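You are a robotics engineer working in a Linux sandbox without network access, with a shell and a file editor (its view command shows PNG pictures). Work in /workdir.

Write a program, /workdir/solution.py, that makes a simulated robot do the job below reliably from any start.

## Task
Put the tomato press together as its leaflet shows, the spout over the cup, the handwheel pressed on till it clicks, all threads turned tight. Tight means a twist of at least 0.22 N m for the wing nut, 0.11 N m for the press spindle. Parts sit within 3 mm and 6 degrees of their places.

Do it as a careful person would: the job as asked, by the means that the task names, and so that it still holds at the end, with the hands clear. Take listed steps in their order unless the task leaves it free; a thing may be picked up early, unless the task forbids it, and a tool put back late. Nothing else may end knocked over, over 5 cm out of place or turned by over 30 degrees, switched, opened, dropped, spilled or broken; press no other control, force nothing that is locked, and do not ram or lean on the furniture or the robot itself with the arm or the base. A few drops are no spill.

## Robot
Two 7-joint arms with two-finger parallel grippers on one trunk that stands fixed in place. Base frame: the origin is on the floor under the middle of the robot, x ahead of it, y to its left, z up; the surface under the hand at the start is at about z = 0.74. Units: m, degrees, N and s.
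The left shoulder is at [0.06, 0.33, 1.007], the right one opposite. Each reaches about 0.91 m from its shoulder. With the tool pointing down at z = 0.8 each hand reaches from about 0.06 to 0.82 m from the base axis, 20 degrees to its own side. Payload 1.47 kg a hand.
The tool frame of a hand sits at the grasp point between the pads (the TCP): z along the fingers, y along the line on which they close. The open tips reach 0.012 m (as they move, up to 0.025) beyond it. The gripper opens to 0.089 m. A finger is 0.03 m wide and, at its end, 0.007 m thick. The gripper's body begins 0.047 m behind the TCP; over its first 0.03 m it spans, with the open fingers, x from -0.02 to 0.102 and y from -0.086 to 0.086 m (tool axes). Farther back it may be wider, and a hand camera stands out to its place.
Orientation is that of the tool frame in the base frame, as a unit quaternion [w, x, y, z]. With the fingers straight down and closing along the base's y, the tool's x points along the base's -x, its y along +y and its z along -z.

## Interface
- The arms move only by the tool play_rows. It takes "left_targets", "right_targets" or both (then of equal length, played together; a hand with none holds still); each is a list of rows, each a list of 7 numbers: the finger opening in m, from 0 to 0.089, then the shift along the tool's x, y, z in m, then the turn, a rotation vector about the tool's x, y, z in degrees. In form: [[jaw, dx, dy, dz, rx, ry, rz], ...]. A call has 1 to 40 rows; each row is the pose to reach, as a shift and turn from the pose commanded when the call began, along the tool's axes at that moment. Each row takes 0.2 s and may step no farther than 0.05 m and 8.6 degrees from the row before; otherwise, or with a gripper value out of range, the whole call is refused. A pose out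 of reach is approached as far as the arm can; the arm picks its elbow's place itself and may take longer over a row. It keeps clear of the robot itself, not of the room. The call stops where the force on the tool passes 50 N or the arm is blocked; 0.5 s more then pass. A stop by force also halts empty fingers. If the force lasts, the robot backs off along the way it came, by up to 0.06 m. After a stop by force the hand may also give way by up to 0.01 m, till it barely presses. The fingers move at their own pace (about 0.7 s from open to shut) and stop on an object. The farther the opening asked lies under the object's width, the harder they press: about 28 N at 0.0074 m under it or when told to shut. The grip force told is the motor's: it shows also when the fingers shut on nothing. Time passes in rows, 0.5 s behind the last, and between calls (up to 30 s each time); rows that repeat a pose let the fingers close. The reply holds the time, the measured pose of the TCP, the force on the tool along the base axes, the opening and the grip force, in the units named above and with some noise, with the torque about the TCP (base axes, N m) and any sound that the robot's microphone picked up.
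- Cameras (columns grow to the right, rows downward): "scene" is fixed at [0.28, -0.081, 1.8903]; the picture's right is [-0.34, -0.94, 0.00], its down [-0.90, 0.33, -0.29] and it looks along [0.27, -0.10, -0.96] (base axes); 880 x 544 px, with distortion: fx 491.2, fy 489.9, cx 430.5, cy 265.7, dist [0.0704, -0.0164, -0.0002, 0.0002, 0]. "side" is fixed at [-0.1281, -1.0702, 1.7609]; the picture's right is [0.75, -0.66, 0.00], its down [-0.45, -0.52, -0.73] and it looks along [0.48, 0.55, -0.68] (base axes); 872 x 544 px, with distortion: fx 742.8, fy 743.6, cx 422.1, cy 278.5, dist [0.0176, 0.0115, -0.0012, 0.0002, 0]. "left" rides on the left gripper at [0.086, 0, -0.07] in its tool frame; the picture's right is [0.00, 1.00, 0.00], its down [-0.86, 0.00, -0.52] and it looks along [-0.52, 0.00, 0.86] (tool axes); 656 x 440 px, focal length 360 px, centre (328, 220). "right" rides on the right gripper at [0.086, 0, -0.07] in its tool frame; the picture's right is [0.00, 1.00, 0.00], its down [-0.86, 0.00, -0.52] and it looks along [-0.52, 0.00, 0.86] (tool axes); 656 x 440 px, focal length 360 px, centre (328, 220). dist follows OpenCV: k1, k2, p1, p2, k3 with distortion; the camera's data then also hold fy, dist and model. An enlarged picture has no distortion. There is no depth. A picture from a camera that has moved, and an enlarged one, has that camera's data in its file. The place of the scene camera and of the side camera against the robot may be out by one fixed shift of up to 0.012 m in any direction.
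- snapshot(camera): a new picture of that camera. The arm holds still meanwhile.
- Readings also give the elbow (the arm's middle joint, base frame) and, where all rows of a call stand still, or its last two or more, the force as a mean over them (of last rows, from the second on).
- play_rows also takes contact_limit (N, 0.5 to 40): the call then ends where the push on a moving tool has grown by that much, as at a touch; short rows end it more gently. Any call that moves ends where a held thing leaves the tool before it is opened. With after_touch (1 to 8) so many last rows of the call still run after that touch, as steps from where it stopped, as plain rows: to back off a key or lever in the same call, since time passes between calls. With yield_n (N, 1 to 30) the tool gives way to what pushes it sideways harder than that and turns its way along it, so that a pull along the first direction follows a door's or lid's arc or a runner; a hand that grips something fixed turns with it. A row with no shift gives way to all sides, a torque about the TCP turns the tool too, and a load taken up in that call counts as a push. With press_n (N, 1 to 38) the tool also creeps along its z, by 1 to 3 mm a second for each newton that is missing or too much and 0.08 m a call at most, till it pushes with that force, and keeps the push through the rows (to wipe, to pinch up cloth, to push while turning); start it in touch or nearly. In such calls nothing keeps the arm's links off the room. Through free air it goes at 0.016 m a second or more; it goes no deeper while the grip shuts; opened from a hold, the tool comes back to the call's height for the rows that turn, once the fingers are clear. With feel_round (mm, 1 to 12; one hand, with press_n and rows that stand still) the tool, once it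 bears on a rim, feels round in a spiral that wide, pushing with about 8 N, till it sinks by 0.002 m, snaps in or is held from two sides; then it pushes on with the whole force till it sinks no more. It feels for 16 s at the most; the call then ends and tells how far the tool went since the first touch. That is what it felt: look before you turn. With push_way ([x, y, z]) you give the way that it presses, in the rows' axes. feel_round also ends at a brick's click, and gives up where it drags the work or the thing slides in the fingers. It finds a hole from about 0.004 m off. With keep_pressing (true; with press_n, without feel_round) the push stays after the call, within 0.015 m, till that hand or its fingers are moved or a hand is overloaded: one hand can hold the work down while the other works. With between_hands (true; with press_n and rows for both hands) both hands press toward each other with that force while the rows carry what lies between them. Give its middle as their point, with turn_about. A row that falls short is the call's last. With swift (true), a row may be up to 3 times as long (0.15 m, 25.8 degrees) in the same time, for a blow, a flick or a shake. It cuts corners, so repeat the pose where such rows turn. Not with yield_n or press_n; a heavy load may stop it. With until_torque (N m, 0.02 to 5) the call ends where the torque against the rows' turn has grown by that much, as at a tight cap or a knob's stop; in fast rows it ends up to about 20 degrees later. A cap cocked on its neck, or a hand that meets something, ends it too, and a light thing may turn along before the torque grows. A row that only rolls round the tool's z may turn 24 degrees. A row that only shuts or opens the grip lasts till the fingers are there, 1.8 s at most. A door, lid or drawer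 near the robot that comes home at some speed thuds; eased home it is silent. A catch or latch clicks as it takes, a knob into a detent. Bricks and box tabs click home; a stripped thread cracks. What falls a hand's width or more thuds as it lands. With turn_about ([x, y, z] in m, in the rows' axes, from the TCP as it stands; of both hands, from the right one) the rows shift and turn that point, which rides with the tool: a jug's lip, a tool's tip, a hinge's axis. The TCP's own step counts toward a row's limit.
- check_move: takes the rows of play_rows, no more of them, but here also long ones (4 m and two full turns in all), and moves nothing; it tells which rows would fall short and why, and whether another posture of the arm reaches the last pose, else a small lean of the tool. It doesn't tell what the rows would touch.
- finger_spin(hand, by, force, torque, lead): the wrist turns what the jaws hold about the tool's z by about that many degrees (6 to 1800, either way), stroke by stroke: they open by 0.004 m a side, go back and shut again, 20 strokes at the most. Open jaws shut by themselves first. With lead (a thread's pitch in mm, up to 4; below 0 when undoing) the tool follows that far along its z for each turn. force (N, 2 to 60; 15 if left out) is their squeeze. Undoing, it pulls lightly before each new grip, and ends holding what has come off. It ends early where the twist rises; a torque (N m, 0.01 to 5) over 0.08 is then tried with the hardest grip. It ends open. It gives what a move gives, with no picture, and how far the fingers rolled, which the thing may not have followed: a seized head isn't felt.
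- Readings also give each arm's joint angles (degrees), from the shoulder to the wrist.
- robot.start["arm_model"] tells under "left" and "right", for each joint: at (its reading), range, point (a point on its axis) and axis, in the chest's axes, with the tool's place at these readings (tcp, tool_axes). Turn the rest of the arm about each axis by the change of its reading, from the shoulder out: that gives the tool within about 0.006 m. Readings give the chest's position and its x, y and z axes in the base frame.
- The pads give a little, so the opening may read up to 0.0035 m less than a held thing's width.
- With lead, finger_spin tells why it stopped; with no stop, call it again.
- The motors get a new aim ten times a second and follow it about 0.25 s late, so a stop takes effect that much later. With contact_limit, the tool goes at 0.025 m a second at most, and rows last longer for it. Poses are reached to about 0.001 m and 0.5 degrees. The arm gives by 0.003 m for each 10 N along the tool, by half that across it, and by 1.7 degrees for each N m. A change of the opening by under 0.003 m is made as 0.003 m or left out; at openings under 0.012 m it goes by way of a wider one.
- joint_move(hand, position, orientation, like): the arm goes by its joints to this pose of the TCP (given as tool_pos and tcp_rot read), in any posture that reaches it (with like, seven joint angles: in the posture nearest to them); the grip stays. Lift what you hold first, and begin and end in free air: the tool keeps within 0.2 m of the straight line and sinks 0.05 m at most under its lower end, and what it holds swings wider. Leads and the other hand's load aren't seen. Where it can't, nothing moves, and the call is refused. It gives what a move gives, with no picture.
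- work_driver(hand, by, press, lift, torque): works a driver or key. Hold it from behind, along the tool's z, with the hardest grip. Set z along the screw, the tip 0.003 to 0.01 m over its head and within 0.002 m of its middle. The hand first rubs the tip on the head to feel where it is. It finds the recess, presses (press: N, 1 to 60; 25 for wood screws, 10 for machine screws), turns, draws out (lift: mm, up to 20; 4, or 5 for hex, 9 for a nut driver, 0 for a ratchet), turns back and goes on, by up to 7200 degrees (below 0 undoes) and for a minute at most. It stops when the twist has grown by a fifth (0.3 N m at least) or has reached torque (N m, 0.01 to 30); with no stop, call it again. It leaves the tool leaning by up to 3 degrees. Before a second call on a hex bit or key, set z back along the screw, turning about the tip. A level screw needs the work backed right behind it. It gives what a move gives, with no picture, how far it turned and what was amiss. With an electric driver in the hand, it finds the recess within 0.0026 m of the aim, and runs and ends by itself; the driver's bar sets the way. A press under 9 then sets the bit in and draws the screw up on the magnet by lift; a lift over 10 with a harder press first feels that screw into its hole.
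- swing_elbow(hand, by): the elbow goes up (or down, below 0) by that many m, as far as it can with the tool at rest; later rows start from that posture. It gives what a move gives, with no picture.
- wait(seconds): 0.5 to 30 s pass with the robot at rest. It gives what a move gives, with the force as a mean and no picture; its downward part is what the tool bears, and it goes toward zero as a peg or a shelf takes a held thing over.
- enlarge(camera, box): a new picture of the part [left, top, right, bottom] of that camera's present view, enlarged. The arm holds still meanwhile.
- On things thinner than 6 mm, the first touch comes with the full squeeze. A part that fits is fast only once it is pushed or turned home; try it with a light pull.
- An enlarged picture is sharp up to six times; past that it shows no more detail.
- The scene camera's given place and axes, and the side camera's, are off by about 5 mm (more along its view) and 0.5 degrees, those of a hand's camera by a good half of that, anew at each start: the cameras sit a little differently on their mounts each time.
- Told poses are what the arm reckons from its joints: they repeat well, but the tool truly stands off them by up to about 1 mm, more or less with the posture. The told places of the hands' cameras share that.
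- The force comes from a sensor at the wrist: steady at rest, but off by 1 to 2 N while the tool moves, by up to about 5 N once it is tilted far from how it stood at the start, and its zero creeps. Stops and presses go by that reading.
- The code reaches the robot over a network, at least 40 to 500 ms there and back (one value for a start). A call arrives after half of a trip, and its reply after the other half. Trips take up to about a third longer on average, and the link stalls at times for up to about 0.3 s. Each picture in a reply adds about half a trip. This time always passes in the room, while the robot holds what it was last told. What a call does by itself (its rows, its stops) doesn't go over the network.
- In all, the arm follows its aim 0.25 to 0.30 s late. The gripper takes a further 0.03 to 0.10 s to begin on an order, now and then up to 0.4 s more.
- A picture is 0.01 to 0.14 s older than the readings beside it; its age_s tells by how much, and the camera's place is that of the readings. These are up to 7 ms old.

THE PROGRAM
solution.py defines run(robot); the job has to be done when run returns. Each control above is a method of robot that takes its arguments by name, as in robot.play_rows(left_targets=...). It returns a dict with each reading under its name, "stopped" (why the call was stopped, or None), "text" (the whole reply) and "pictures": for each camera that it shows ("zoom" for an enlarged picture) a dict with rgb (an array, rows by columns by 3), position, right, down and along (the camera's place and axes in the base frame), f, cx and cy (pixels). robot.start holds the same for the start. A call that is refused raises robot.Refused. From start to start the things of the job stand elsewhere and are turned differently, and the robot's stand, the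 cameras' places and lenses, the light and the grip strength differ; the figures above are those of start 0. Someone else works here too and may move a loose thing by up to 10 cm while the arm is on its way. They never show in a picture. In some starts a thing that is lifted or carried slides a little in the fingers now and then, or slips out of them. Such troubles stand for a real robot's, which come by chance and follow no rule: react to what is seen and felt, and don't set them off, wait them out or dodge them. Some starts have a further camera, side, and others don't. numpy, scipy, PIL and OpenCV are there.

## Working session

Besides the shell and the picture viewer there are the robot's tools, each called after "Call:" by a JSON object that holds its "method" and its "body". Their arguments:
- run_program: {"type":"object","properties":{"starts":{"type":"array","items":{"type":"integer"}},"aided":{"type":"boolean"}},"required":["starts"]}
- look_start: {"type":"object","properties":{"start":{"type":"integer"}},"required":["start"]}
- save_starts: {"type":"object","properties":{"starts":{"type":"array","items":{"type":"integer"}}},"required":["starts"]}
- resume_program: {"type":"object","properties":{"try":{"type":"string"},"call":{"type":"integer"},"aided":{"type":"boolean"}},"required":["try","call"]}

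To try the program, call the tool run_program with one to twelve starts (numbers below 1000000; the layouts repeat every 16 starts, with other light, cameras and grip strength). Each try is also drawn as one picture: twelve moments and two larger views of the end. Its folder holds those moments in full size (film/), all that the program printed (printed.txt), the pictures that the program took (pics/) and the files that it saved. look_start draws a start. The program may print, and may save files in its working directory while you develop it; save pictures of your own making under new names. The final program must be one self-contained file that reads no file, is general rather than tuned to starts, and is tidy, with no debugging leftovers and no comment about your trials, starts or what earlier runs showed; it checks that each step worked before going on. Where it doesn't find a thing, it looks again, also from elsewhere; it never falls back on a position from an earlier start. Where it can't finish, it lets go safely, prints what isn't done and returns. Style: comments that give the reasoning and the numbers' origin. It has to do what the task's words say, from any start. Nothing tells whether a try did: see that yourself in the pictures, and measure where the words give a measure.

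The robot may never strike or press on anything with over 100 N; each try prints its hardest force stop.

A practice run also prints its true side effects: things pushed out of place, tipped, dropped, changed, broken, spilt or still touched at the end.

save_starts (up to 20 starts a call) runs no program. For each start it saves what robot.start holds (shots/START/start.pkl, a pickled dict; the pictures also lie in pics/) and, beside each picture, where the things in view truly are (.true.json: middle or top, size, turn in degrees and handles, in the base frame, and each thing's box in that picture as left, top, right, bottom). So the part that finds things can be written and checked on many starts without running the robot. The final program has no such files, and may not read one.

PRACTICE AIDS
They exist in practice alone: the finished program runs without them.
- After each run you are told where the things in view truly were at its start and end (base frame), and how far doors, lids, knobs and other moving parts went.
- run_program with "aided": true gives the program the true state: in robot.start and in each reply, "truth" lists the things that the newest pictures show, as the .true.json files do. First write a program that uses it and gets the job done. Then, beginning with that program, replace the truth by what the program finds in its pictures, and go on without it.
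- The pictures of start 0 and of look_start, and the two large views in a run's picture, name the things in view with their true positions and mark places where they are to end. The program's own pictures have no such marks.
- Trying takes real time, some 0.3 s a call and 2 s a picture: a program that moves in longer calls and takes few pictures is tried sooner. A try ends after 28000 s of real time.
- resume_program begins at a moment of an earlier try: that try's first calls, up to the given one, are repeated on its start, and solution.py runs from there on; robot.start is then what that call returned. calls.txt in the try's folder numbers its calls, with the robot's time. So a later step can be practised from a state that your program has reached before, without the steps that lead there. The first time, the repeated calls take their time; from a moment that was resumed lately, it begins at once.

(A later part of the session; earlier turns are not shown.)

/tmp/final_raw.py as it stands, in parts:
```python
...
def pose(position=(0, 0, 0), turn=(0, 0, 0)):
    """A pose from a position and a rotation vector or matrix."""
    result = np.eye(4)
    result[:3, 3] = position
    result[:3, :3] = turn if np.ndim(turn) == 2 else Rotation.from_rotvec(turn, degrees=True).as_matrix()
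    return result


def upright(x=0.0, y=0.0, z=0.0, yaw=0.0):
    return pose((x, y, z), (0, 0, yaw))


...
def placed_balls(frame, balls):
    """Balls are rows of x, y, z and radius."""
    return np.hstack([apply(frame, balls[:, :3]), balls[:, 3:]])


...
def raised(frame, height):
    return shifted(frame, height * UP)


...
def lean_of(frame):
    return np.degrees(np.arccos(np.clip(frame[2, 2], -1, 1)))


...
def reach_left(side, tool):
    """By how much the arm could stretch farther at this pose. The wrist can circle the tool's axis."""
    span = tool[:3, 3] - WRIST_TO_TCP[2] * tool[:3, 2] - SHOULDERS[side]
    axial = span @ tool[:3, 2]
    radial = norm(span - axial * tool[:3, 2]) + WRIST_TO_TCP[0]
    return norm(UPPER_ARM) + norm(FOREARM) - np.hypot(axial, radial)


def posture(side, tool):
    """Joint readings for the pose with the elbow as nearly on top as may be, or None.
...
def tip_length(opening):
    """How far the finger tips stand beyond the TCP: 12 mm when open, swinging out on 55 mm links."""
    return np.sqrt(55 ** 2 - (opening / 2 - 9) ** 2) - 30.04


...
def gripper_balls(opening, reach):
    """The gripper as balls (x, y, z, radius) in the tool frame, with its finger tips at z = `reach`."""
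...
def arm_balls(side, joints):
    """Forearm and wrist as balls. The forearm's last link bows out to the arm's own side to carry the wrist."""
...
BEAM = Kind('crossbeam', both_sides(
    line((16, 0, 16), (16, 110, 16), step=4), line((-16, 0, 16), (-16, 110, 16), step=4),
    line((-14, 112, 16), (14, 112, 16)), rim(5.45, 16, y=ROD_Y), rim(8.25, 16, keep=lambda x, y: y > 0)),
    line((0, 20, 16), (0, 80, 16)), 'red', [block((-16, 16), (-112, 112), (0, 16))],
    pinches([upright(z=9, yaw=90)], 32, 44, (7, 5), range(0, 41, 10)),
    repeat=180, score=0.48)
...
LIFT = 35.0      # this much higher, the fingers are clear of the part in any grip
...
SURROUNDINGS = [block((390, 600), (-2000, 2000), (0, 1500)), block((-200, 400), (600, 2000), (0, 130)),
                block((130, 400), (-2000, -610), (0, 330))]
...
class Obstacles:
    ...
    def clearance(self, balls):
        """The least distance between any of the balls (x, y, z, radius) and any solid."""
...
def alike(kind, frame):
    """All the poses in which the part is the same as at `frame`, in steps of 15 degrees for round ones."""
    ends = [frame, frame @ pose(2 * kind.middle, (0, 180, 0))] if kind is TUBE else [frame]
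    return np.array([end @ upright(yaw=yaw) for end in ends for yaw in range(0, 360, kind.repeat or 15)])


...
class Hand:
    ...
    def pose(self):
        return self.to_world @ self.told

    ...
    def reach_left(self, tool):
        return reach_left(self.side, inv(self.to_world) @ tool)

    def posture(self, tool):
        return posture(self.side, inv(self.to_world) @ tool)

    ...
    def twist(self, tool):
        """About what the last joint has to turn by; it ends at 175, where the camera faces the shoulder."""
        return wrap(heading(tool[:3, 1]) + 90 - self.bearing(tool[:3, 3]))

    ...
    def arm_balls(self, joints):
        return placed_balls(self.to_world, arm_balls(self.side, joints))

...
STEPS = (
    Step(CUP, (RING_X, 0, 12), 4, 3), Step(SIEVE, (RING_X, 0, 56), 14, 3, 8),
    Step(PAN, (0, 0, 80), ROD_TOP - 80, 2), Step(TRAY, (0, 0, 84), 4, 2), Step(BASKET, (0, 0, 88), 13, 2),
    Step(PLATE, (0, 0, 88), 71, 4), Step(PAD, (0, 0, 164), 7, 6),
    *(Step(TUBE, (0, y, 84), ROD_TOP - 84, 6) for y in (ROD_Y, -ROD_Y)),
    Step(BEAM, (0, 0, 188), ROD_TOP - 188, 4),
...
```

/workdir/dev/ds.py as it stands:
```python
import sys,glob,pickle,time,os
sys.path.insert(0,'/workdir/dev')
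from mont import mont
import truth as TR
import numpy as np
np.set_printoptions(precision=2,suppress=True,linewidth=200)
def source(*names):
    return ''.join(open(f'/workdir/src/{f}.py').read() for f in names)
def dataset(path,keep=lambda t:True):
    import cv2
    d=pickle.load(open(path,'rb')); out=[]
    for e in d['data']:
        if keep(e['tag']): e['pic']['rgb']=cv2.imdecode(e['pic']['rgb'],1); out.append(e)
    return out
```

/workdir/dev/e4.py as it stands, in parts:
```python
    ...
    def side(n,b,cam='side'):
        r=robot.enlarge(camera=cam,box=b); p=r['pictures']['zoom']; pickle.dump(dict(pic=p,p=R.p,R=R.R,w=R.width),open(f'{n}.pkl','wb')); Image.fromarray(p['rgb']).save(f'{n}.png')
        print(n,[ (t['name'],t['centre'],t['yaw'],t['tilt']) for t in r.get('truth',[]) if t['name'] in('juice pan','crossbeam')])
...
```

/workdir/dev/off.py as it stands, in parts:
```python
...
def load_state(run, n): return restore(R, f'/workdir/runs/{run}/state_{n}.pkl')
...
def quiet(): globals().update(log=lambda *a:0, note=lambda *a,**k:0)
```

```bash
cd /workdir; cat src/h_job.py
```

```text
# ---------------------------------------------------------------------------------------------
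# The job.
# ---------------------------------------------------------------------------------------------
@dataclass
class Thread:
    pitch: float
    torque: float    # the twist aimed for in N m: twice what counts as tight, since the reading chatters
    hold: float      # the finger tips' height over the part's origin while they turn it,
    width: float     # what they hold there,
    gap: float       # and the opening that clears the part on the way back


@dataclass
class Step:
    kind: Kind
    place: tuple      # where the part's origin comes to rest when it is lowered
    entry: float      # how far over that place it first meets what takes it
    push: float       # the force that counts as a touch: more would turn the part in an off-centre grip
    drop: float = 0   # it is let go this much higher, where the fingers would otherwise touch down first
    thread: Thread = None


# The leaflet's order. Heights follow from the parts' sizes, stacked on the pedestal or the base plate.
STEPS = (
    Step(CUP, (RING_X, 0, 12), 4, 3), Step(SIEVE, (RING_X, 0, 56), 14, 3, 8),
    Step(PAN, (0, 0, 80), ROD_TOP - 80, 2), Step(TRAY, (0, 0, 84), 4, 2), Step(BASKET, (0, 0, 88), 13, 2),
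    Step(PLATE, (0, 0, 88), 71, 4), Step(PAD, (0, 0, 164), 7, 6),
    *(Step(TUBE, (0, y, 84), ROD_TOP - 84, 6) for y in (ROD_Y, -ROD_Y)),
    Step(BEAM, (0, 0, 188), ROD_TOP - 188, 4),
    *(Step(WASHER, (0, y, BEAM_TOP), ROD_TOP - BEAM_TOP, 3, 5.5) for y in (ROD_Y, -ROD_Y)),
    *(Step(NUT, (0, y, 213.5), 1, 4, thread=Thread(1.5, 0.44, 13.2, 4, 52)) for y in (ROD_Y, -ROD_Y)),
    Step(SPINDLE, (0, 0, 202.5), 2, 4, thread=Thread(4, 0.22, 45.5, 30, 40)), Step(WHEEL, (0, 0, 239.7), 12, 3))
THREAD_TURNS = 5                        # from where nut or spindle takes to where it seats: 7.5 and 20 mm
RUBS = (1.0, 1.0, 1.6, 1.6, 2.4, 3.2)   # radii of the circles that search for a hole; parts have about 1 mm of play
TRIES = 6                               # for each step
MOST_SLIDE = 20                         # a part that slides farther drops out of the deepest grip


def about_pads(hand, motion):
    """A motion about the middle of the pads' grip, 8 mm behind the tips, in the tool frame."""
    centre = upright(z=tip_length(hand.opening) - 8)
    return centre @ motion @ inv(centre)


def fit_held(view, kind, tool, held):
    """The pose of a held part in the tool frame as this picture shows it, and how far it has slid down.

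    The pads fix it sideways, better than a picture can; only a thin wall lets it sag that way.
    Changes within the picture's error, 2 mm or 2 degrees, are ignored."""
    fits, found = [], np.zeros(6)

    def held_for(x):
        return about_pads(view.hand, pose(x[:3] - (start + x[3]) * tool[2, :3], (x[4], x[5], 0))) @ held

    def frame_for(x):
        found[:] = x
        return tool @ held_for(x)

    for start in range(0, MOST_SLIDE + 1, 4):
        _, share = fit([view], kind.all_edges, frame_for, (0.6, 0.5, 0.6, 3, 4 if view.opening < 10 else 0.1, 4),
                       (3, 2, 1.2, 0.7, 0.4))
        slide = start + found[3]
        changed = abs(slide) > 2 or norm(found[4:]) > 2
        fits.append((share - 0.1 * (abs(slide) > 2), held_for(found * (1, 0, 1, 1, 1, 1)) if changed else held, slide))
        log(f'     start {start} share {share:.2f} slide {slide:.1f} x {found.round(1)}')  #DBG
    return max(fits, key=lambda entry: entry[0])[1:]


class Job(Bench):
    def __init__(self, robot):
        super().__init__(robot)
        self.troubles = (Trouble, robot.Refused)
        self.in_hand = None   # the move under way and its part
        self.gripped = None   # that part's pose in the tool frame when it was taken,
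        self.held = None      # and as last seen
        self.attempt = 0      # how many tries of the present step have failed

    def take(self, move, part):
        """Grip and lift a part that has just been measured. Tells whether it still was there."""
        hand, grip, kind = move.hand, move.grip, part.kind
        part.pose = move.start
        hand.set_jaws(grip.gap)
        hand.travel(raised(part.pose @ grip.tool, LIFT), self.obstacles(), feel=True)
        hand.go(hand.pose, hold=1)
        # A last look from just above, where the camera's own errors count least.
        view = hand.close_up(apply(part.pose, kind.edges_at(part.pose)[:, :3]), 5)
        frame, share = fit_resting([view], kind, part.pose, (2, 1.2, 0.7, 0.4))
        log(f'  low look share {share:.2f} shift {(frame - part.pose)[:3, 3].round(1)}')  #DBG
        shot(view, kind, frame, 'low')  #DBG
        if share < 0.25 or norm((frame - part.pose)[:3, 3]) > 3:
            hand.go(hand.within_reach(raised(hand.pose, LIFT), 2), pace=15)   # the jaws may open wide only up here
            return False
        part.pose, tool = frame, frame @ grip.tool
        tool = meddle(self, move, part, tool)  #DBG
        hand.mind_elbow(tool, self.obstacles())
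        hand.settle(raised(tool, LIFT))
        if hand.move(raised(tool, 2), pace=3, contact_limit=4):
            hand.mishaps.append(tool)
            raise Trouble(f'the fingers met something on their way to the {kind.name}')
        if grip.skims:   # feel for the top that the part lies on
            hand.move(raised(tool, -4), pace=0.6, contact_limit=2)
            log(f'  skim at {(hand.pose - tool)[:3, 3].round(1)} F {hand.force}')  #DBG
            part.pose = raised(part.pose, (hand.pose - tool)[2, 3] + 1.5)
            tool = part.pose @ grip.tool
        else:
            hand.settle(tool)
        miss = (inv(tool) @ hand.pose)[:3, 3] * (1, 0, 1)   # along y the jaws draw the part to their middle
        if grip.skims:
            hand.nip(grip.width)
        else:
            hand.set_jaws(grip.width - 8)   # 7.4 mm under the width gives the full squeeze
        log(f'  gripped {hand.opening:.1f} G {hand.reply[hand.side + "_gripper_force"]} (want {grip.width}) miss {miss.round(1)} force {hand.force.round(1)}')  #DBG
        if not hand.holds(grip.width):
            hand.mishaps.append(tool)
            opening = hand.opening
            hand.set_jaws(grip.gap)
            raise Trouble(f'the jaws closed to {opening:.0f} mm on the {kind.name}')
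        self.held = pose(-miss) @ inv(grip.tool)
        if grip.final:   # the pads also set the part square to themselves
            askew = np.degrees(np.arcsin(self.held[1, 2])) * np.sign(self.held[2, 2])
            self.held = about_pads(hand, pose(turn=(askew, 0, 0))) @ self.held
        self.gripped, self.in_hand = self.held, (move, part)
        hand.load = placed_balls(self.held, kind.outline)
        if not move.drag:
            shift = self.way_out(hand, part)
            if shift.any():
                log('  sidestep', shift.round(1))  #DBG
                hand.go(raised(tool, 5), raised(shifted(tool, shift), 5), pace=3)
                move.start = shifted(move.start, shift)
            hand.go(raised(shifted(tool, shift), LIFT), pace=5)
            if self.measure_held(hand, part) > 3 + self.attempt:
                raise Trouble(f'the {kind.name} has slid too far in the fingers to be carried')
        return True

    def way_out(self, hand, part):
        """The pan overhangs what lies beside the press. Returns the shift, if any, that a part just
        gripped has to make at 5 mm off the table, so as to rise past the press with 6 mm to spare."""
        low, balls, around = raised(hand.pose, 5), hand.balls(), self.obstacles(part)
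        press = Obstacles([other for other in self.parts if other.mounted and other.kind in LOOSE_KINDS], SURROUNDINGS)

        def room(obstacles, start, way):
            return obstacles.clearance(np.vstack([placed_balls(tool, balls) for tool in between(start, shifted(start, way), 4)]))

        def merit(shift):
            return min(6, room(press, shifted(low, shift), ROD_TOP * UP)) - norm(shift) / 10

        shifts = [0 * UP]
        if merit(0 * UP) < 5:
            least = min(3, room(around, low, 0 * UP)) - 0.5
            shifts += [shift for shift in (step * direction(angle) for step in (6, 12, 22, 35) for angle in range(0, 360, 45))
                       if room(around, low, shift) > least and hand.reach_left(shifted(low, shift + LIFT * UP)) > 2]
        return max(shifts, key=merit)

    def measure_held(self, hand, part):
        """See whether the part has slid or swung in the fingers, and tell by how much it has slid."""
        kind = part.kind
        hand.go(hand.pose, hold=1)
        if not hand.holds(self.in_hand[0].grip.width):
            raise Trouble(f'the {kind.name} is no longer in the fingers')
        points = apply(hand.pose @ self.held, kind.all_edges[:, :3])
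        view = hand.close_up(np.vstack([points, points - MOST_SLIDE * UP]), 5)
        note('held', kind=kind.name, held=self.gripped, pose=hand.pose, opening=hand.opening)  #DBG
        self.held, slide = fit_held(view, kind, hand.pose, self.gripped)
        log(f'  held slide {slide:.1f} width {hand.opening:.1f} F {hand.force.round(1)}')  #DBG
        shot(view, kind, hand.pose @ self.held, 'held')  #DBG
        hand.load = placed_balls(self.held, kind.outline)
        part.pose = hand.pose @ self.held
        return slide

    def carry(self, hand, part, goal):
        """Bring the part to `goal`. As far as the arm reaches, it first stops higher, in case the part has slid."""
        tool = goal @ inv(self.held)
        rise = next((rise for rise in (15, 10, 5) if hand.reach_left(raised(tool, rise)) > 2), 0)
        hand.travel(raised(tool, rise), self.obstacles(part))
        self.measure_held(hand, part)

    def height_over(self, hand, goal):
        return (hand.pose @ self.held - goal)[2, 3]

    def let_go(self, hand, part):
        part.pose = hand.pose @ self.held
        hand.load, self.in_hand, self.held = hand.load[:0], None, None
        hand.set_jaws(hand.opening + RELEASE)
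        hand.go(hand.within_reach(raised(hand.pose, LIFT), 2), pace=8)

    def set_down(self, hand, part, spot):
        self.carry(hand, part, raised(spot, LIFT - 15))
        hand.settle(raised(spot, LIFT - 15) @ inv(self.held), within=0.6)
        hand.move(raised(spot, -4) @ inv(self.held), pace=1.5, contact_limit=2)
        log(f'  set down at {self.height_over(hand, spot):.1f}')  #DBG
        self.let_go(hand, part)
        part.pose = spot

    def insert(self, hand, part, step, goal):
        """Lower the held part onto its mate and down to its seat.

        It may land on a rim, or on the ledge where a rod's thread ends. Then it is rubbed round in
        growing circles under a light push till it sinks, and the aim gives way to the side force."""
        self.carry(hand, part, raised(goal, step.entry + 10))
        hand.mind_elbow(goal @ inv(self.held), self.obstacles(part))
        aim, rubs, last = goal, 0, np.inf
        hand.settle(raised(aim, step.entry + 3) @ inv(self.held))
        # The height is known to about 2 mm, but a washer's ledge lies only 1.5 mm over where it is let go.
        free, low_enough = hand.force, step.drop + 1 if step.drop else 2.2
        for _ in range(20):
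            heights = [self.height_over(hand, goal)]
            while heights[-1] > (step.drop or -3):
                # The arm stops 0.3 s late, so rows are short wherever a touch is to be expected.
                heights.append(heights[-1] - (4 if step.drop + 12 < heights[-1] < step.entry - 17 else 1.2))
            hand.move(*(raised(aim, height) @ inv(self.held) for height in heights), contact_limit=step.push)
            height = self.height_over(hand, goal)
            log(f'  down -> {(hand.pose @ self.held - goal)[:3, 3].round(1)} entry {step.entry:.1f} F {(hand.force - free).round(1)}')  #DBG
            # Before any rubbing, a picture tells whether it only seems high because it has slid in the fingers.
            if height > low_enough and last == np.inf:
                self.measure_held(hand, part)
                height = self.height_over(hand, goal)
            if height < low_enough:
                return
            rubs = rubs + 1 if height > last - 1.5 else 0
            if rubs == len(RUBS):
                break
            last, radius = min(last, height), RUBS[rubs]
            # The arm gives 0.6 mm for each newton. The turn lets either end of a part with two holes find its rod.
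            pressed = raised(aim, height - 0.6 * step.push)
            circle = [shifted(pressed, radius * direction(a)) @ upright(yaw=np.degrees(radius / ROD_Y) * direction(a / 1.5)[1])
                      for a in range(0, 765, 45)]
            hand.move(*(frame @ inv(self.held) for frame in (pressed, *circle, pressed)), hold=2, contact_limit=15)
            side = (hand.force - free) * (1, 1, 0)
            aim = shifted(aim, (hand.pose @ self.held - aim)[:3, 3] * (1, 1, 0) * (norm(side) > 1.5) + side / 8)
            log(f'  rub {radius} -> {(hand.pose @ self.held - goal)[:3, 3].round(1)} F {(hand.force - free).round(1)} aim {(aim - goal)[:2, 3].round(1)}')  #DBG
        hand.mishaps.append(goal @ inv(self.gripped))
        hand.move(raised(aim, step.entry + 10) @ inv(self.held), pace=4)
        raise Trouble(f'the {part.kind.name} stops {height:.0f} mm over its seat')

    def centre_pad(self, part, goal):
        """The plate lies loose in the basket, and goes where the pad's pin has pushed it. Closing the
        jaws on the pad, one way and then crosswise, draws both onto the axis of the press."""
        hand, grip = self.nearer_hand(part), PAD.grips[0]
        for roll in (-45, 45):
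            tool = hand.over(apply(goal, 9 * UP), grip.width, roll)   # 2 mm over the plate's stem
            hand.jaws = grip.gap
            hand.travel(raised(tool, 15), self.obstacles())
            hand.settle(tool, pace=5)
            hand.set_jaws(grip.width - 8)
            log(f'  centred {hand.side} lean {180 - lean_of(tool):.1f} w {hand.opening:.1f} F {hand.force}')  #DBG
            hand.set_jaws(grip.gap)
            hand.go(raised(tool, 15), pace=8)

    def turning_range(self, hand, part, goal):
        """How far the held part can be turned either way about its axis at `goal`, to 60 degrees."""
        obstacles, limits = self.obstacles(part), []
        for way in (1, -1):
            for angle in range(0, 61, 5):
                tool = goal @ upright(yaw=way * (angle + 5)) @ inv(self.held)
                joints = hand.posture(tool) if hand.reach_left(raised(tool, 12)) > 3 else None
                if joints is None or abs(hand.twist(tool)) > 150 or obstacles.clearance(hand.arm_balls(joints)) < 10 \
                        or obstacles.clearance(placed_balls(tool, gripper_balls(OPEN // 2, tip_length(OPEN // 2)))) < 2:
                    break
            limits.append(way * angle)
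        return limits

    def start_thread(self, hand, part, step, goal):
        """Set a threaded part on and give it its first turn in the grip that it came in. Returns its pose."""
        first, last = self.turning_range(hand, part, goal)
        log(f'  turning range {first} {last}')  #DBG
        for _ in range(3):
            self.insert(hand, part, step, goal @ upright(yaw=first))
            start = hand.pose @ self.held
            hand.move(*(start @ upright(yaw=-angle) @ inv(self.held) for angle in range(0, first - last + 1, 5)), hold=2,
                      **hand.pushing(step.push))
            height = self.height_over(hand, goal)
            log(f'  turned {(hand.pose @ self.held - goal)[:3, 3].round(1)} F {hand.force} T {hand.torque}')  #DBG
            hand.rest(4, **hand.pushing(step.push, UP))
            log(f'  pulled {(hand.pose @ self.held - goal)[:3, 3].round(1)} F {hand.force} T {hand.torque}')  #DBG
            if self.height_over(hand, goal) < height + 2:   # a light pull does not lift it: the thread has taken
                return raised(goal, step.thread.pitch * (last - first) / 360) @ upright(yaw=last)
        raise Trouble(f'the thread of the {part.kind.name} does not take')

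    def screw_home(self, part, step):
        """Run a started thread down in half turns, with the fingers along its axis, and tighten it."""
        thread, hand = step.thread, self.nearer_hand(part)
        if not self.sits(hand, part, part.pose):
            raise Trouble(f'the {part.kind.name} is not on its thread')

        def tool(above=0.0):
            return hand.over((*step.place[:2], part.pose[2, 3] + thread.hold + above), thread.width, roll)

        def turn_left():
            return 360 * (THREAD_TURNS + (part.pose[2, 3] - step.place[2]) / thread.pitch)

        # Strokes end a quarter turn past the middle of the wrist's range, which leaves room to tighten.
        roll = (hand.bearing(part.middle) - yaw_of(part.pose) + 90) % 180 - 90 if part.kind.repeat else -90
        hand.jaws = thread.gap
        hand.travel(tool(25), self.obstacles())
        log(f'  screw {hand.side} lean {180 - lean_of(tool()):.1f} roll {roll:.0f}')  #DBG
        tight = False
        while not tight and turn_left() > -400:
            hand.settle(tool(), pace=5, within=0.6)
            start, zero = hand.pose, hand.torque[2]
            hand.set_jaws(thread.width - 8)
            if not hand.holds(thread.width):
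                raise Trouble(f'the jaws closed to {hand.opening:.0f} mm on the {part.kind.name}')
            # A free thread takes 0.04 N m. The stop comes 0.3 s late, so the stroke that may meet the seat is slow.
            stopped = hand.roll(90 - roll, 22.5 if turn_left() > 250 else 8, until_torque=0.1, **hand.pushing(3))
            log(f'  stroke left {turn_left():.0f} z {start[2, 3]:.1f} -> {hand.pose[2, 3]:.1f} w {hand.opening:.1f} F {hand.force} T {hand.torque} {stopped and stopped[:60]}')  #DBG
            tight = stopped and hand.tighten(zero + thread.torque)
            stroke = (yaw_of(inv(start) @ hand.pose) + 30) % 360 - 30
            part.pose = part.pose @ upright(z=-thread.pitch * stroke / 360, yaw=-stroke)
            hand.set_jaws(thread.gap)
            if not tight:
                back = 180 * round((roll + stroke) / 180 + 0.1)   # wings look the same after half a turn
                hand.roll(-back)
                roll += stroke - back
        hand.go(hand.within_reach(raised(hand.pose, 25)), pace=8)
        log(f'  tight {tight} left {turn_left():.0f}')  #DBG
        if not tight or turn_left() > 300:
            raise Trouble(f'the {part.kind.name} ' + ('binds before it seats' if tight else 'does not come tight'))

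    def press_home(self, part):
        """Press on the handwheel's hub with the shut fingers, harder and harder till it snaps on."""
        hand, top = self.nearer_hand(part), apply(part.pose, WHEEL_TOP * UP)

        def snapped():
            return any(word in each.heard for each in self.hands for word in ('snap', 'click'))

        hand.jaws = 0.0
        hand.travel(hand.over(top + 15 * UP, 0), self.obstacles())
        hand.settle(hand.over(top + 4 * UP, 0), within=0.6)
        if not hand.move(hand.over(top - 4 * UP, 0), pace=1.2, contact_limit=3):
            raise Trouble('the fingers do not feel the handwheel')
        log(f'  press {hand.side} lean {180 - lean_of(hand.pose):.1f} at {hand.pose[:3, 3]}')  #DBG
        for force in (15, 25, 32, 38):
            hand.rest(10, **hand.pushing(force))
            log(f'  pressed {hand.pose[:3, 3]} F {hand.force} {hand.heard}')  #DBG
            if snapped():
                break
        # press_n ends at 38 N. Plain rows add about 1 N for each mm, and the robot stops them at 50 N.
        for _ in range(8):
            if snapped() or norm(hand.force) > 46 or hand.move(raised(hand.pose, -1.5), hold=2):
                break
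            log(f'  pressed more {hand.pose[:3, 3]} F {hand.force} {hand.heard}')  #DBG
        hand.rest(10, **hand.pushing(1))   # eases off; the arm's aim lies far under the wheel by now
        hand.go(hand.over(top + 25 * UP, 0), pace=8)
        if not snapped():
            raise Trouble('the handwheel has not clicked')

    def put_aside(self, move, part):
        if move.drag:
            # The gripped end rides 3 mm up, so that the fingers stay off the table.
            path = [raised(frame, 3) @ move.grip.tool for frame in trailing(move, *move.drag)]
            move.hand.go(raised(move.hand.pose, 3), *path, pace=8)
            self.let_go(move.hand, part)
            part.pose = move.goal
        else:
            self.set_down(move.hand, part, move.goal)

    def choose(self, kind, goal):
        """The part of this kind to go on with, freshly measured. It may have slipped right into its place."""
        for afresh in (False, True):
            if afresh:
                self.take_stock(doubted=kind)
            loose = [part for part in self.parts if part.kind is kind and not part.mounted]
            if loose:
                part = min(loose, key=lambda part: norm((part.pose - goal)[:2, 3] * (0.3, 1)))
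                if norm((part.middle - goal[:3, 3])[:2]) < 30:
                    part.pose = goal
                if part.pose is goal and self.sits(self.nearer_hand(part), part, goal, 0.5) or self.locate(part):
                    return part
        raise Trouble(f'the {kind.name} is nowhere to be seen')

    def mount(self, step):
        """Fetch a part and put it in its place; a thread is only started. Returns the part."""
        kind, goal = step.kind, upright(*step.place)
        goals = [raised(goal, step.drop) @ upright(yaw=yaw) for yaw in (range(0, 180, 15) if kind is NUT else (0,))]
        for hand in self.hands:
            hand.heard = ''
        for _ in range(6):
            part = self.choose(kind, goal)
            if part.mounted:
                return part
            move = plan_next(self.hands, part, goals, step.entry - step.drop + 10, self.others(part))
            if move is None:
                raise Trouble(f'neither hand finds a way to take the {kind.name}')
            log(f' plan {kind.name} {move.hand.side} cost {move.cost:.1f} tilt {180 - lean_of(move.start @ move.grip.tool):.0f}/{180 - lean_of(move.goal @ move.grip.tool):.0f} at {move.grip.tool[:3, 3].round()} goal {move.goal[:3, 3].round()} lean {lean_of(move.goal):.0f}')  #DBG
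            self.make_room_for(move.hand)
            if not self.take(move, part):
                continue
            if move.aside:
                self.put_aside(move, part)
                continue
            goal = raised(move.goal, -step.drop)
            if step.thread:
                goal = self.start_thread(move.hand, part, step, goal)
            else:
                self.insert(move.hand, part, step, goal)
            self.let_go(move.hand, part)
            if kind is PAD:
                self.centre_pad(part, goal)
            if not self.sits(move.hand, part, goal):
                raise Trouble(f'the {kind.name} is not seen in its place')
            return part
        raise Trouble(f'the {kind.name} does not come to lie so that it can be mounted')

    def recover(self):
        """After trouble: free the hands and check the base. A part that has slipped out is first looked for straight below."""
        for hand in self.hands:
            hand.rest(2)
            if not len(hand.load):
                hand.loosen()
                hand.move(hand.within_reach(raised(hand.pose, LIFT), 2), pace=8)
        if self.in_hand:
            move, part = self.in_hand
            if move.hand.holds(move.grip.width) and not move.drag:
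                self.set_down(move.hand, part, move.start)
            else:
                self.let_go(move.hand, part)
                on_beam = self.obstacles(part).clearance(np.array([(*part.middle[:2], BEAM_TOP, 0)])) < 3
                part.pose = shifted(move.start, (part.middle - apply(move.start, part.kind.middle)) * (1, 1, 0))
                part.pose = raised(part.pose, on_beam * (BEAM_TOP - part.kind.foot(part.pose)[2]))
        if len(self.parts) > 1:
            self.follow_base()

    def persist(self, action, *arguments):
        """Do something, and after any trouble tidy up and try again."""
        for self.attempt in range(TRIES):
            try:
                if self.attempt:
                    self.recover()
                return action(*arguments)
            except self.troubles as trouble:
                log('TROUBLE', trouble); save(self, f't{_N[0]}')  #DBG
                print(f'Trouble: {trouble}.')
        raise Trouble(f'{TRIES} tries have failed')

    def do(self, step):
        part = self.persist(self.mount, step)
        if step.thread:
            self.persist(self.screw_home, part, step)
        if step.kind is WHEEL:
            self.persist(self.press_home, part)

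    def withdraw(self):
        """Put down what may still be in a hand, and take both hands away."""
        if self.in_hand:
            move, part = self.in_hand
            with contextlib.suppress(*self.troubles):
                self.set_down(move.hand, part, move.start)
        for hand in self.hands:
            with contextlib.suppress(*self.troubles):
                hand.loosen()
                self.park(hand)


def run(robot):
    job, left = Job(robot), list(STEPS)
    try:
        job.persist(job.get_bearings)
        while left:
            save(job, len(STEPS) - len(left))  #DBG
            job.do(left[0])
            left.pop(0)
        print('The press is put together.')
    except Trouble as trouble:
        print(f'Giving up: {trouble}. Not done: {", ".join(step.kind.name for step in left)}.')
    job.withdraw()
```

```bash
cd /workdir; grep -n -A14 -i 'plan crossbeam' runs/043_start143/printed.txt | cut -c1-200 | head -60; sed -n 205,225p src/d_parts.py; cat src/b_arm.py | sed -n 1,97p
```

```text
           + pinches([upright(z=12)], 26, 38, (7, 5), (-60, -50, 50, 60), 60, across=(-5, -10)),
           (waist(11, 26), waist(8.75, 17.5, ENDWISE)), score=0.4, share=0.5, rests=(0, 38, 90, 180),
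           falls=(20, 65, 110, 160), sides=(rim(13, 16.5), rim(4, 0, up=-1, out=0), rim(5, 1, up=-1, out=0)))
TUBE = Kind('tube', np.vstack([rim(9, 104), rim(6.5, 104, out=0)]), rim(7.7, 104), 'grey', [disc(9, 0, 104)],
            pinches([upright(z=94)], 18, 30, (14,), across=(0,))
            + pinches([upright(z=z) for z in (80, 55)], 18, 28, (8, 5), RIGHTING, 60, across=(-9.5,)),
            (waist(52, 18), waist(85, 18)), score=0.62, share=0.5, count=2, shelf=21.5, rests=(0, 90),
            falls=(13, 26, 68, 75, 82), sides=(rim(9, 0, up=-1), rim(6.5, 0, up=-1, out=0), barrel(3, 101, 9, 4)))
BEAM = Kind('crossbeam', both_sides(
    line((16, 0, 16), (16, 110, 16), step=4), line((-16, 0, 16), (-16, 110, 16), step=4),
    line((-14, 112, 16), (14, 112, 16)), rim(5.45, 16, y=ROD_Y), rim(8.25, 16, keep=lambda x, y: y > 0)),
    line((0, 20, 16), (0, 80, 16)), 'red', [block((-16, 16), (-112, 112), (0, 16))],
    pinches([upright(z=9, yaw=90)], 32, 44, (7, 5), range(0, 41, 10)),
    repeat=180, score=0.48)
# Grips near the beam's ends cannot lift its 0.39 kg but will do to slide it. They may also lean across it for reach.
BEAM_DRAGS = [grip for y, roll in itertools.product((95, -95, 75, -75), range(-15, 16, 5))
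              for grip in pinches([upright(0, y, 9 + abs(roll) / 2.6, 90) @ pose(turn=(roll, 0, 0))], 32, 42, (6, 4.5),
                                  range(0, 51, 10), cost=(roll / 8) ** 2 + (95 - abs(y)) / 40)]
# Off its bar in the rack, a washer can only be pinched with the very tips. That holds poorly, so it comes last.
WASHER = Kind('washer', np.vstack([rim(12.5, 2.5), rim(5.5, 2.5)]), rim(9, 2.5), 'grey', [disc(12.5, 0, 2.5)],
              pinches([upright(z=1.25)], 25, 36, (6.5, 4.5), (0, 10, 20, 30))
# ---------------------------------------------------------------------------------------------
# The arm. Link lengths and joint ranges are those of robot.start["arm_model"]; the left arm's
# readings count the odd joints the other way round.
# ---------------------------------------------------------------------------------------------
SHOULDERS = {'left': np.array([60.0, 330, 267]), 'right': np.array([60.0, -330, 267])}
JOINT_SIGNS = {'left': np.array([-1, 1, -1, 1, -1, 1, -1]), 'right': np.ones(7)}
JOINT_LOW = np.array([-173, -114, -173, -1, -173, -93, -173])
JOINT_HIGH = np.array([173, 116, 173, 179, 173, 176, 173])
UPPER_ARM, FOREARM = np.array([52.5, 0, 293]), np.array([-77.5, 0, 342.5])
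WRIST_TO_TCP = np.array([-76, 0, 246.8])
TOOL_FLIP = np.diag([-1.0, -1, 1])


def about(axis, radians):
    radians = np.asarray(radians)
    return Rotation.from_rotvec(radians[..., None] * np.eye(3)['xyz'.index(axis)]).as_matrix()


def forward(side, joints):
    """The poses of the forearm at the elbow, of its last link and of the wrist for these joint readings."""
    q = np.radians(joints * JOINT_SIGNS[side])
    upper = about('z', q[0]) @ about('y', q[1]) @ about('z', q[2])
    lower = pose(SHOULDERS[side] + upper @ UPPER_ARM, upper @ about('y', q[3]))
    fork = lower @ pose(FOREARM, about('z', q[4]))
    return lower, fork, fork @ pose(turn=about('y', q[5]))


def reach_left(side, tool):
    """By how much the arm could stretch farther at this pose. The wrist can circle the tool's axis."""
    span = tool[:3, 3] - WRIST_TO_TCP[2] * tool[:3, 2] - SHOULDERS[side]
    axial = span @ tool[:3, 2]
    radial = norm(span - axial * tool[:3, 2]) + WRIST_TO_TCP[0]
    return norm(UPPER_ARM) + norm(FOREARM) - np.hypot(axial, radial)


def posture(side, tool):
    """Joint readings for the pose with the elbow as nearly on top as may be, or None.

    For each value of the last joint the wrist's place is known, and the rest follows in closed form."""
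    q7 = np.radians(np.arange(-172, 173, 2.0))
    last = tool[:3, :3] @ TOOL_FLIP @ about('z', -q7)
    span = tool[:3, 3] - last @ WRIST_TO_TCP - SHOULDERS[side]
    bend = (norm(span) ** 2 - norm(UPPER_ARM) ** 2 - norm(FOREARM) ** 2) / (2 * norm(UPPER_ARM) * norm(FOREARM))
    q4 = np.arccos(np.clip(bend, -1, 1)) + np.arctan2(*UPPER_ARM[::2]) - np.arctan2(*FOREARM[::2])
    in_lower, in_last = about('y', -q4) @ UPPER_ARM + FOREARM, np.einsum('nji,nj->ni', last, span)
    sine = -in_last[:, 1] / in_lower[:, 0]
    q5 = np.arcsin(np.clip(sine, -1, 1))
    q6 = np.arctan2(in_lower[:, 0] * np.cos(q5), in_lower[:, 2]) - np.arctan2(in_last[:, 0], in_last[:, 2])
    upper = last @ about('y', -q6) @ about('z', -q5) @ about('y', -q4)
    options = []
    for sign in (1, -1):
        q1 = np.arctan2(sign * upper[:, 1, 2], sign * upper[:, 0, 2])
        q2 = sign * np.arccos(np.clip(upper[:, 2, 2], -1, 1))
        q3 = np.arctan2(sign * upper[:, 2, 1], -sign * upper[:, 2, 0])
        joints = wrap(np.degrees(np.stack([q1, q2, q3, q4, q5, q6, q7], 1))) * JOINT_SIGNS[side]
        options.extend(joints[(bend < 1) & (abs(sine) < 1) & ((joints > JOINT_LOW) & (joints < JOINT_HIGH)).all(1)])
    if not options:
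        return None
    options = np.array(options)
    twist = ((options[:, [0, 2, 4]] / (120, 60, 60)) ** 2).sum(1) + (np.maximum(abs(options[:, 6]) - 140, 0) / 30) ** 2
    return options[twist.argmin()] if twist.min() < 4 else None


def tip_length(opening):
    """How far the finger tips stand beyond the TCP: 12 mm when open, swinging out on 55 mm links."""
    return np.sqrt(55 ** 2 - (opening / 2 - 9) ** 2) - 30.04


@functools.cache
def gripper_balls(opening, reach):
    """The gripper as balls (x, y, z, radius) in the tool frame, with its finger tips at z = `reach`."""
    pad, balls = opening / 2, []
    for side in (1, -1):
        # The finger is a plate of 30 x 40 x 7 mm with a rib on its back; thin links lead to the knuckle.
        for behind, x in itertools.product((1, 8, 16, 24, 32, 39), (-14, -7, 0, 7, 14)):
            back = 11 if abs(x) < 8 and behind > 1 else 6
            balls += [(x, side * (pad + y), reach - behind, 1) for y in (1, back)]
        balls += [(0, side * (pad + y), reach - behind, 8) for y, behind in ((8, 44), (10, 56), (18, 50))]
        balls += [(x, side * (pad + y), reach - behind, 9.5) for y, behind in ((26, 57), (34, 66), (35, 78), (20, 86))
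                  for x in (-5, 5)]
    for z, x, y in itertools.product((-57, -75, -95, -115, -135), (-1, 1), range(-40, 41, 16)):
        balls.append((x * (13 - (z + 57) * 0.18), y, z, 10))
    balls += [(-41, 0, z, 18) for z in (-107, -91)]                        # the box opposite the camera
    balls += [(87, 0, -78, 21), (70, 0, -95, 9), (58, 0, -103, 9), (46, 0, -111, 9)]  # the camera and its stalk
    balls += [(0, 0, z, 44) for z in range(-160, -270, -25)]               # flange and wrist housing
    return np.array(balls, float)


def arm_balls(side, joints):
    """Forearm and wrist as balls. The forearm's last link bows out to the arm's own side to carry the wrist."""
    lower, fork, wrist = forward(side, joints)
    bow = np.array([(0, 0, -160, 44), (0, 22, -120, 44), (0, 45, -80, 42), (0, 58, -40, 42), (0, 58, 0, 42), (0, 25, 0, 42)])
    return np.vstack([placed_balls(lower, np.array([(0, 0, 0, 70), *((FOREARM[0], 0, z, 50) for z in range(0, 161, 40))])),
                      placed_balls(fork, bow * (1, 1 if side == 'left' else -1, 1, 1)),
                      placed_balls(wrist, np.array([(x, 0, 0, 46) for x in (0, -38, WRIST_TO_TCP[0])]))])
```

```bash
cd /workdir; cat src/f_hand.py | grep -v '#DBG' | sed -n 1,140p
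```

```text
# ---------------------------------------------------------------------------------------------
# One arm: its moves and its pictures.
# ---------------------------------------------------------------------------------------------
OPEN = 89.0
IDLE_SQUEEZE = 1.0    # jaws that press on nothing read up to 0.5 N
CLUTTER_TOP = 150.0   # over all that lies loose: a tube in the rack ends at 126
SWING_HEIGHT = 360.0  # a move by the joints may sink by 50 mm, and the highest thing, the leaflet, ends at 286


class Trouble(Exception):
    """Something did not go as planned; the message says what was seen or felt."""


class FellShort(Trouble):
    """An arm has not got to where it was sent."""


def between(start, end, pace):
    """Poses along a straight line, `pace` mm and 7.5 degrees apart at most (a row may turn by 8.6)."""
    step = inv(start) @ end
    count = int(np.ceil(max(norm(step[:3, 3]) / pace, norm(turn_vector(step)) / 7.5, 0.5)))
    return [start @ pose(step[:3, 3] * k / count, turn_vector(step) * k / count) for k in range(1, count + 1)]


def aimed_at(point, distance, turn, above_axis=0.0):
    """The tool pose with this orientation that has `point` in the picture's middle, or so many degrees over it."""
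    ray = pose(turn=(above_axis, 0, 0))[:3, 2]
    return shifted(pose(turn=turn[:3, :3]), point - turn[:3, :3] @ apply(CAMERA_MOUNT, distance * ray))


class Hand:
    """One arm with its gripper and camera. Its poses are in the world frame."""

    def __init__(self, robot, side):
        self.robot, self.side = robot, side
        self.sign = 1 if side == 'left' else -1
        self.to_world = np.eye(4)       # from the frame that this arm's readings are in
        self.mount_error = np.eye(4)    # from the camera's true pose to its told one
        self.table_colour = np.zeros(3)
        self.jaws = OPEN                # the opening asked for
        self.load = np.zeros((0, 4))    # what it holds, as balls in the tool frame
        self.heard = ''                 # the sounds told in its replies
        self.mishaps = []               # poses at which a grip or a fit has failed
        picture = robot.start['pictures'][side]
        self.focal, self.size = picture['f'], np.array(picture['rgb'].shape[1::-1])
        self.read(robot.start)

    def read(self, reply):
        def reading(name):
            return np.array(reply[f'{self.side}_{name}'], float)

        self.told = pose(from_metres(reading('tool_pos')), Rotation.from_quat(np.roll(reading('tcp_rot'), -1)).as_matrix())
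        self.joints, self.opening = reading('joint angles'), float(reading('width')) * 1000
        self.force, self.torque = reading('ft_force'), reading('ft_torque')
        self.squeeze = float(reading('gripper_force'))
        self.heard += str(reply.get('heard', ''))
        return reply.get('stopped')

    @property
    def pose(self):
        return self.to_world @ self.told

    @property
    def shoulder(self):
        return apply(self.to_world, SHOULDERS[self.side])

    @property
    def home(self):
        """Out to its own side, off the table and out of the other arm's way."""
        return self.to_world @ shifted(tool_turn(50 * self.sign), (250, 560 * self.sign, 360))

    def reach_left(self, tool):
        return reach_left(self.side, inv(self.to_world) @ tool)

    def posture(self, tool):
        return posture(self.side, inv(self.to_world) @ tool)

    def bearing(self, point):
        return heading(point - self.shoulder)

    def twist(self, tool):
        """About what the last joint has to turn by; it ends at 175, where the camera faces the shoulder."""
        return wrap(heading(tool[:3, 1]) + 90 - self.bearing(tool[:3, 3]))

    def mishaps_at(self, tool):
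        changes = [inv(mishap) @ tool for mishap in self.mishaps]
        return sum(norm(change[:3, 3]) < 20 and norm(turn_vector(change)) < 25 for change in changes)

    def arm_balls(self, joints):
        return placed_balls(self.to_world, arm_balls(self.side, joints))

    def balls(self):
        return np.vstack([gripper_balls(round(self.opening), round(tip_length(self.opening))), self.load])

    def within_reach(self, tool, slack=10):
        """The pose, drawn toward the shoulder till the arm has that much stretch left."""
        for _ in range(20):
            missing = slack - self.reach_left(tool)
            if missing > 0.1:
                tool = shifted(tool, -missing * direction(self.bearing(tool[:3, 3])))
        return tool

    def over(self, tips, opening, roll=0.0):
        """The pose with the finger tips at this point and the fingers down, rolled clockwise by `roll`.
        At the top of the press the arm is at full stretch, and may have to lean them out by a few degrees."""
        for lean in np.arange(0, 20, 0.5):
            tool = pose(tips + 4 * UP) @ tool_turn(self.bearing(tips), lean) @ upright(z=4 - tip_length(opening), yaw=roll)
            if self.reach_left(tool) > 6:
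                break
        return tool

    def play(self, rows, **options):
        """Play rows of (shift, turn) along the tool's axes. Returns why the robot stopped, or None."""
        rows = [[self.jaws / 1000, *np.divide(row[:3], 1000), *row[3:]] for row in rows]
        stopped = self.read(self.robot.play_rows(**{f'{self.side}_targets': np.array(rows).tolist()}, **options))
        if stopped and 'left the tool' in stopped:
            raise Trouble(f'the part slipped out of the {self.side} hand')
        return stopped

    def rest(self, rows, **options):
        return self.play(np.zeros((rows, 6)), **options)

    def pushing(self, force, way=-UP):
        """The options that keep up a push, by default straight down."""
        return dict(press_n=force, push_way=(way @ self.pose[:3, :3]).tolist())

    def holds(self, width):
        """The pads give by up to 3.5 mm; on nothing the jaws close by all the 8 mm that they are told to."""
        return self.squeeze > IDLE_SQUEEZE and max(1.5, width - 4) < self.opening < width + 3

    def move(self, *goals, pace=40, hold=0, **options):
        """Go straight from pose to pose, `pace` mm a row, and rest for `hold` rows.

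        Rows count from the pose last commanded. Reckoning them from the measured pose instead takes
        out whatever the arm has sagged or stuck by."""
        poses = [step for a, b in zip((self.pose, *goals), goals) for step in between(a, b, pace)] + [goals[-1]] * hold
        for first in range(0, len(poses), 22):   # so a call turns by less than half a turn
            if first and norm((self.pose - poses[first - 1])[:3, 3]) > 9:
                raise FellShort(f'the {self.side} arm fell short of its path')
            steps = inv(self.pose) @ np.array(poses[first:first + 22])
```

```bash
cd /workdir; grep -a -n -A40 -i 'plan crossbeam' runs/043_start143/printed.txt | cut -c1-200 | head -50;  ls runs/043_start143/ | head -40; grep -a -c . runs/043_start143/printed.txt; cd dev; cat > t143.py <<'EOF'
from off import *; quiet()
job, st = load_state('043_start143','t638')
part=[p for p in job.parts if p.kind is BEAM][0]
others=[p for p in job.parts if p is not part]
s=[s for s in STEPS if s.kind is BEAM][0]
g=[raised(upright(*s.place),s.drop)]; e=s.entry-s.drop+10
obs=Obstacles(others,SURROUNDINGS)
def d(m):
    t=m.start@m.grip.tool; return '%s%.1f/t%d y%d'%(m.hand.side[0],m.cost,180-lean_of(t),m.grip.tool[1,3])
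print(part.pose.round(2))
hand=job.hands[1]
for gi,grip in enumerate(BEAM.grips):
    for fr in alike(BEAM,part.pose):
        tool=fr@grip.tool
        slack=min(hand.reach_left(raised(tool,h)) for h in (0,LIFT))
        if slack<-5: continue
        balls=placed_balls(tool,np.vstack([gripper_balls(o,tip_length(32)) for o in (44,32)]))
        q=hand.posture(tool)
        print(gi,'tilt',round(180-lean_of(tool)),'slack',round(slack),'twist',round(hand.twist(tool)),'clr',round(obs.clearance(balls),1),'arm',q is not None and round(obs.clearance(hand.arm_balls(q)),1),'up',round(obs.clearance(np.vstack([balls + (0, 0, height, 0) for height in range(0, 130, 10)])),1))
EOF
python3 t143.py
```

```text
calls.txt
film
film.png
log.txt
notes.pkl
pics
printed.txt
s0110_cup_look.jpg
s0117_cup_low.jpg
s0128_cup_held.jpg
s0131_cup_held.jpg
s0144_cup_done.jpg
s0159_sieve_look.jpg
s0166_sieve_low.jpg
s0177_sieve_held.jpg
s0180_sieve_held.jpg
s0193_sieve_done.jpg
s0205_pan_look.jpg
s0211_pan_low.jpg
s0222_pan_held.jpg
s0225_pan_held.jpg
s0232_pan_held.jpg
s0245_pan_done.jpg
s0255_tray_look.jpg
s0259_tray_low.jpg
s0270_tray_held.jpg
s0274_tray_held.jpg
s0287_tray_done.jpg
s0301_basket_look.jpg
s0305_basket_low.jpg
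s0316_basket_held.jpg
s0333_base_look.jpg
s0343_basket_look.jpg
s0347_basket_low.jpg
s0358_basket_held.jpg
s0361_basket_held.jpg
s0372_basket_done.jpg
s0382_plate_look.jpg
s0386_plate_low.jpg
s0397_plate_held.jpg
0
[[   1.     -0.1     0.    106.12]
 [   0.1     1.      0.   -150.35]
 [   0.      0.      1.     -0.  ]
 [   0.      0.      0.      1.  ]]
0 tilt 0 slack 1 twist 88 clr 19.8 arm 44.5 up 19.8
0 tilt 0 slack 1 twist -92 clr 28.7 arm 44.5 up 28.7
1 tilt 0 slack 1 twist 88 clr 20.0 arm 45.8 up 20.0
1 tilt 0 slack 1 twist -92 clr 28.7 arm 45.8 up 28.7
2 tilt 10 slack 1 twist 88 clr 28.1 arm 73.0 up 28.1
2 tilt 10 slack -2 twist -92 clr 28.2 arm False up 28.2
3 tilt 10 slack 2 twist 88 clr 23.9 arm 70.5 up 23.9
3 tilt 10 slack -1 twist -92 clr 31.0 arm 22.8 up 31.0
4 tilt 10 slack 2 twist 88 clr 20.9 arm 66.8 up 20.9
4 tilt 10 slack -1 twist -91 clr 31.8 arm 25.8 up 31.8
5 tilt 10 slack 1 twist 88 clr 28.4 arm 74.3 up 28.4
5 tilt 10 slack -2 twist -92 clr 28.4 arm False up 28.4
6 tilt 10 slack 1 twist 88 clr 24.1 arm 71.7 up 24.1
6 tilt 10 slack -1 twist -92 clr 32.0 arm 24.3 up 32.0
7 tilt 10 slack 1 twist 88 clr 21.1 arm 68.1 up 21.1
7 tilt 10 slack -1 twist -91 clr 32.7 arm 27.3 up 32.7
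8 tilt 20 slack -1 twist 89 clr 27.8 arm False up 27.8
9 tilt 20 slack 0 twist 88 clr 23.8 arm 102.8 up 23.8
10 tilt 20 slack 0 twist 88 clr 21.1 arm 99.1 up 21.1
11 tilt 20 slack -1 twist 89 clr 28.3 arm False up 28.3
12 tilt 20 slack -1 twist 88 clr 24.3 arm 104.1 up 24.3
13 tilt 20 slack 0 twist 88 clr 21.7 arm 100.3 up 21.7
16 tilt 30 slack -4 twist 88 clr 22.3 arm False up 22.3
19 tilt 30 slack -5 twist 88 clr 23.4 arm False up 23.4
```

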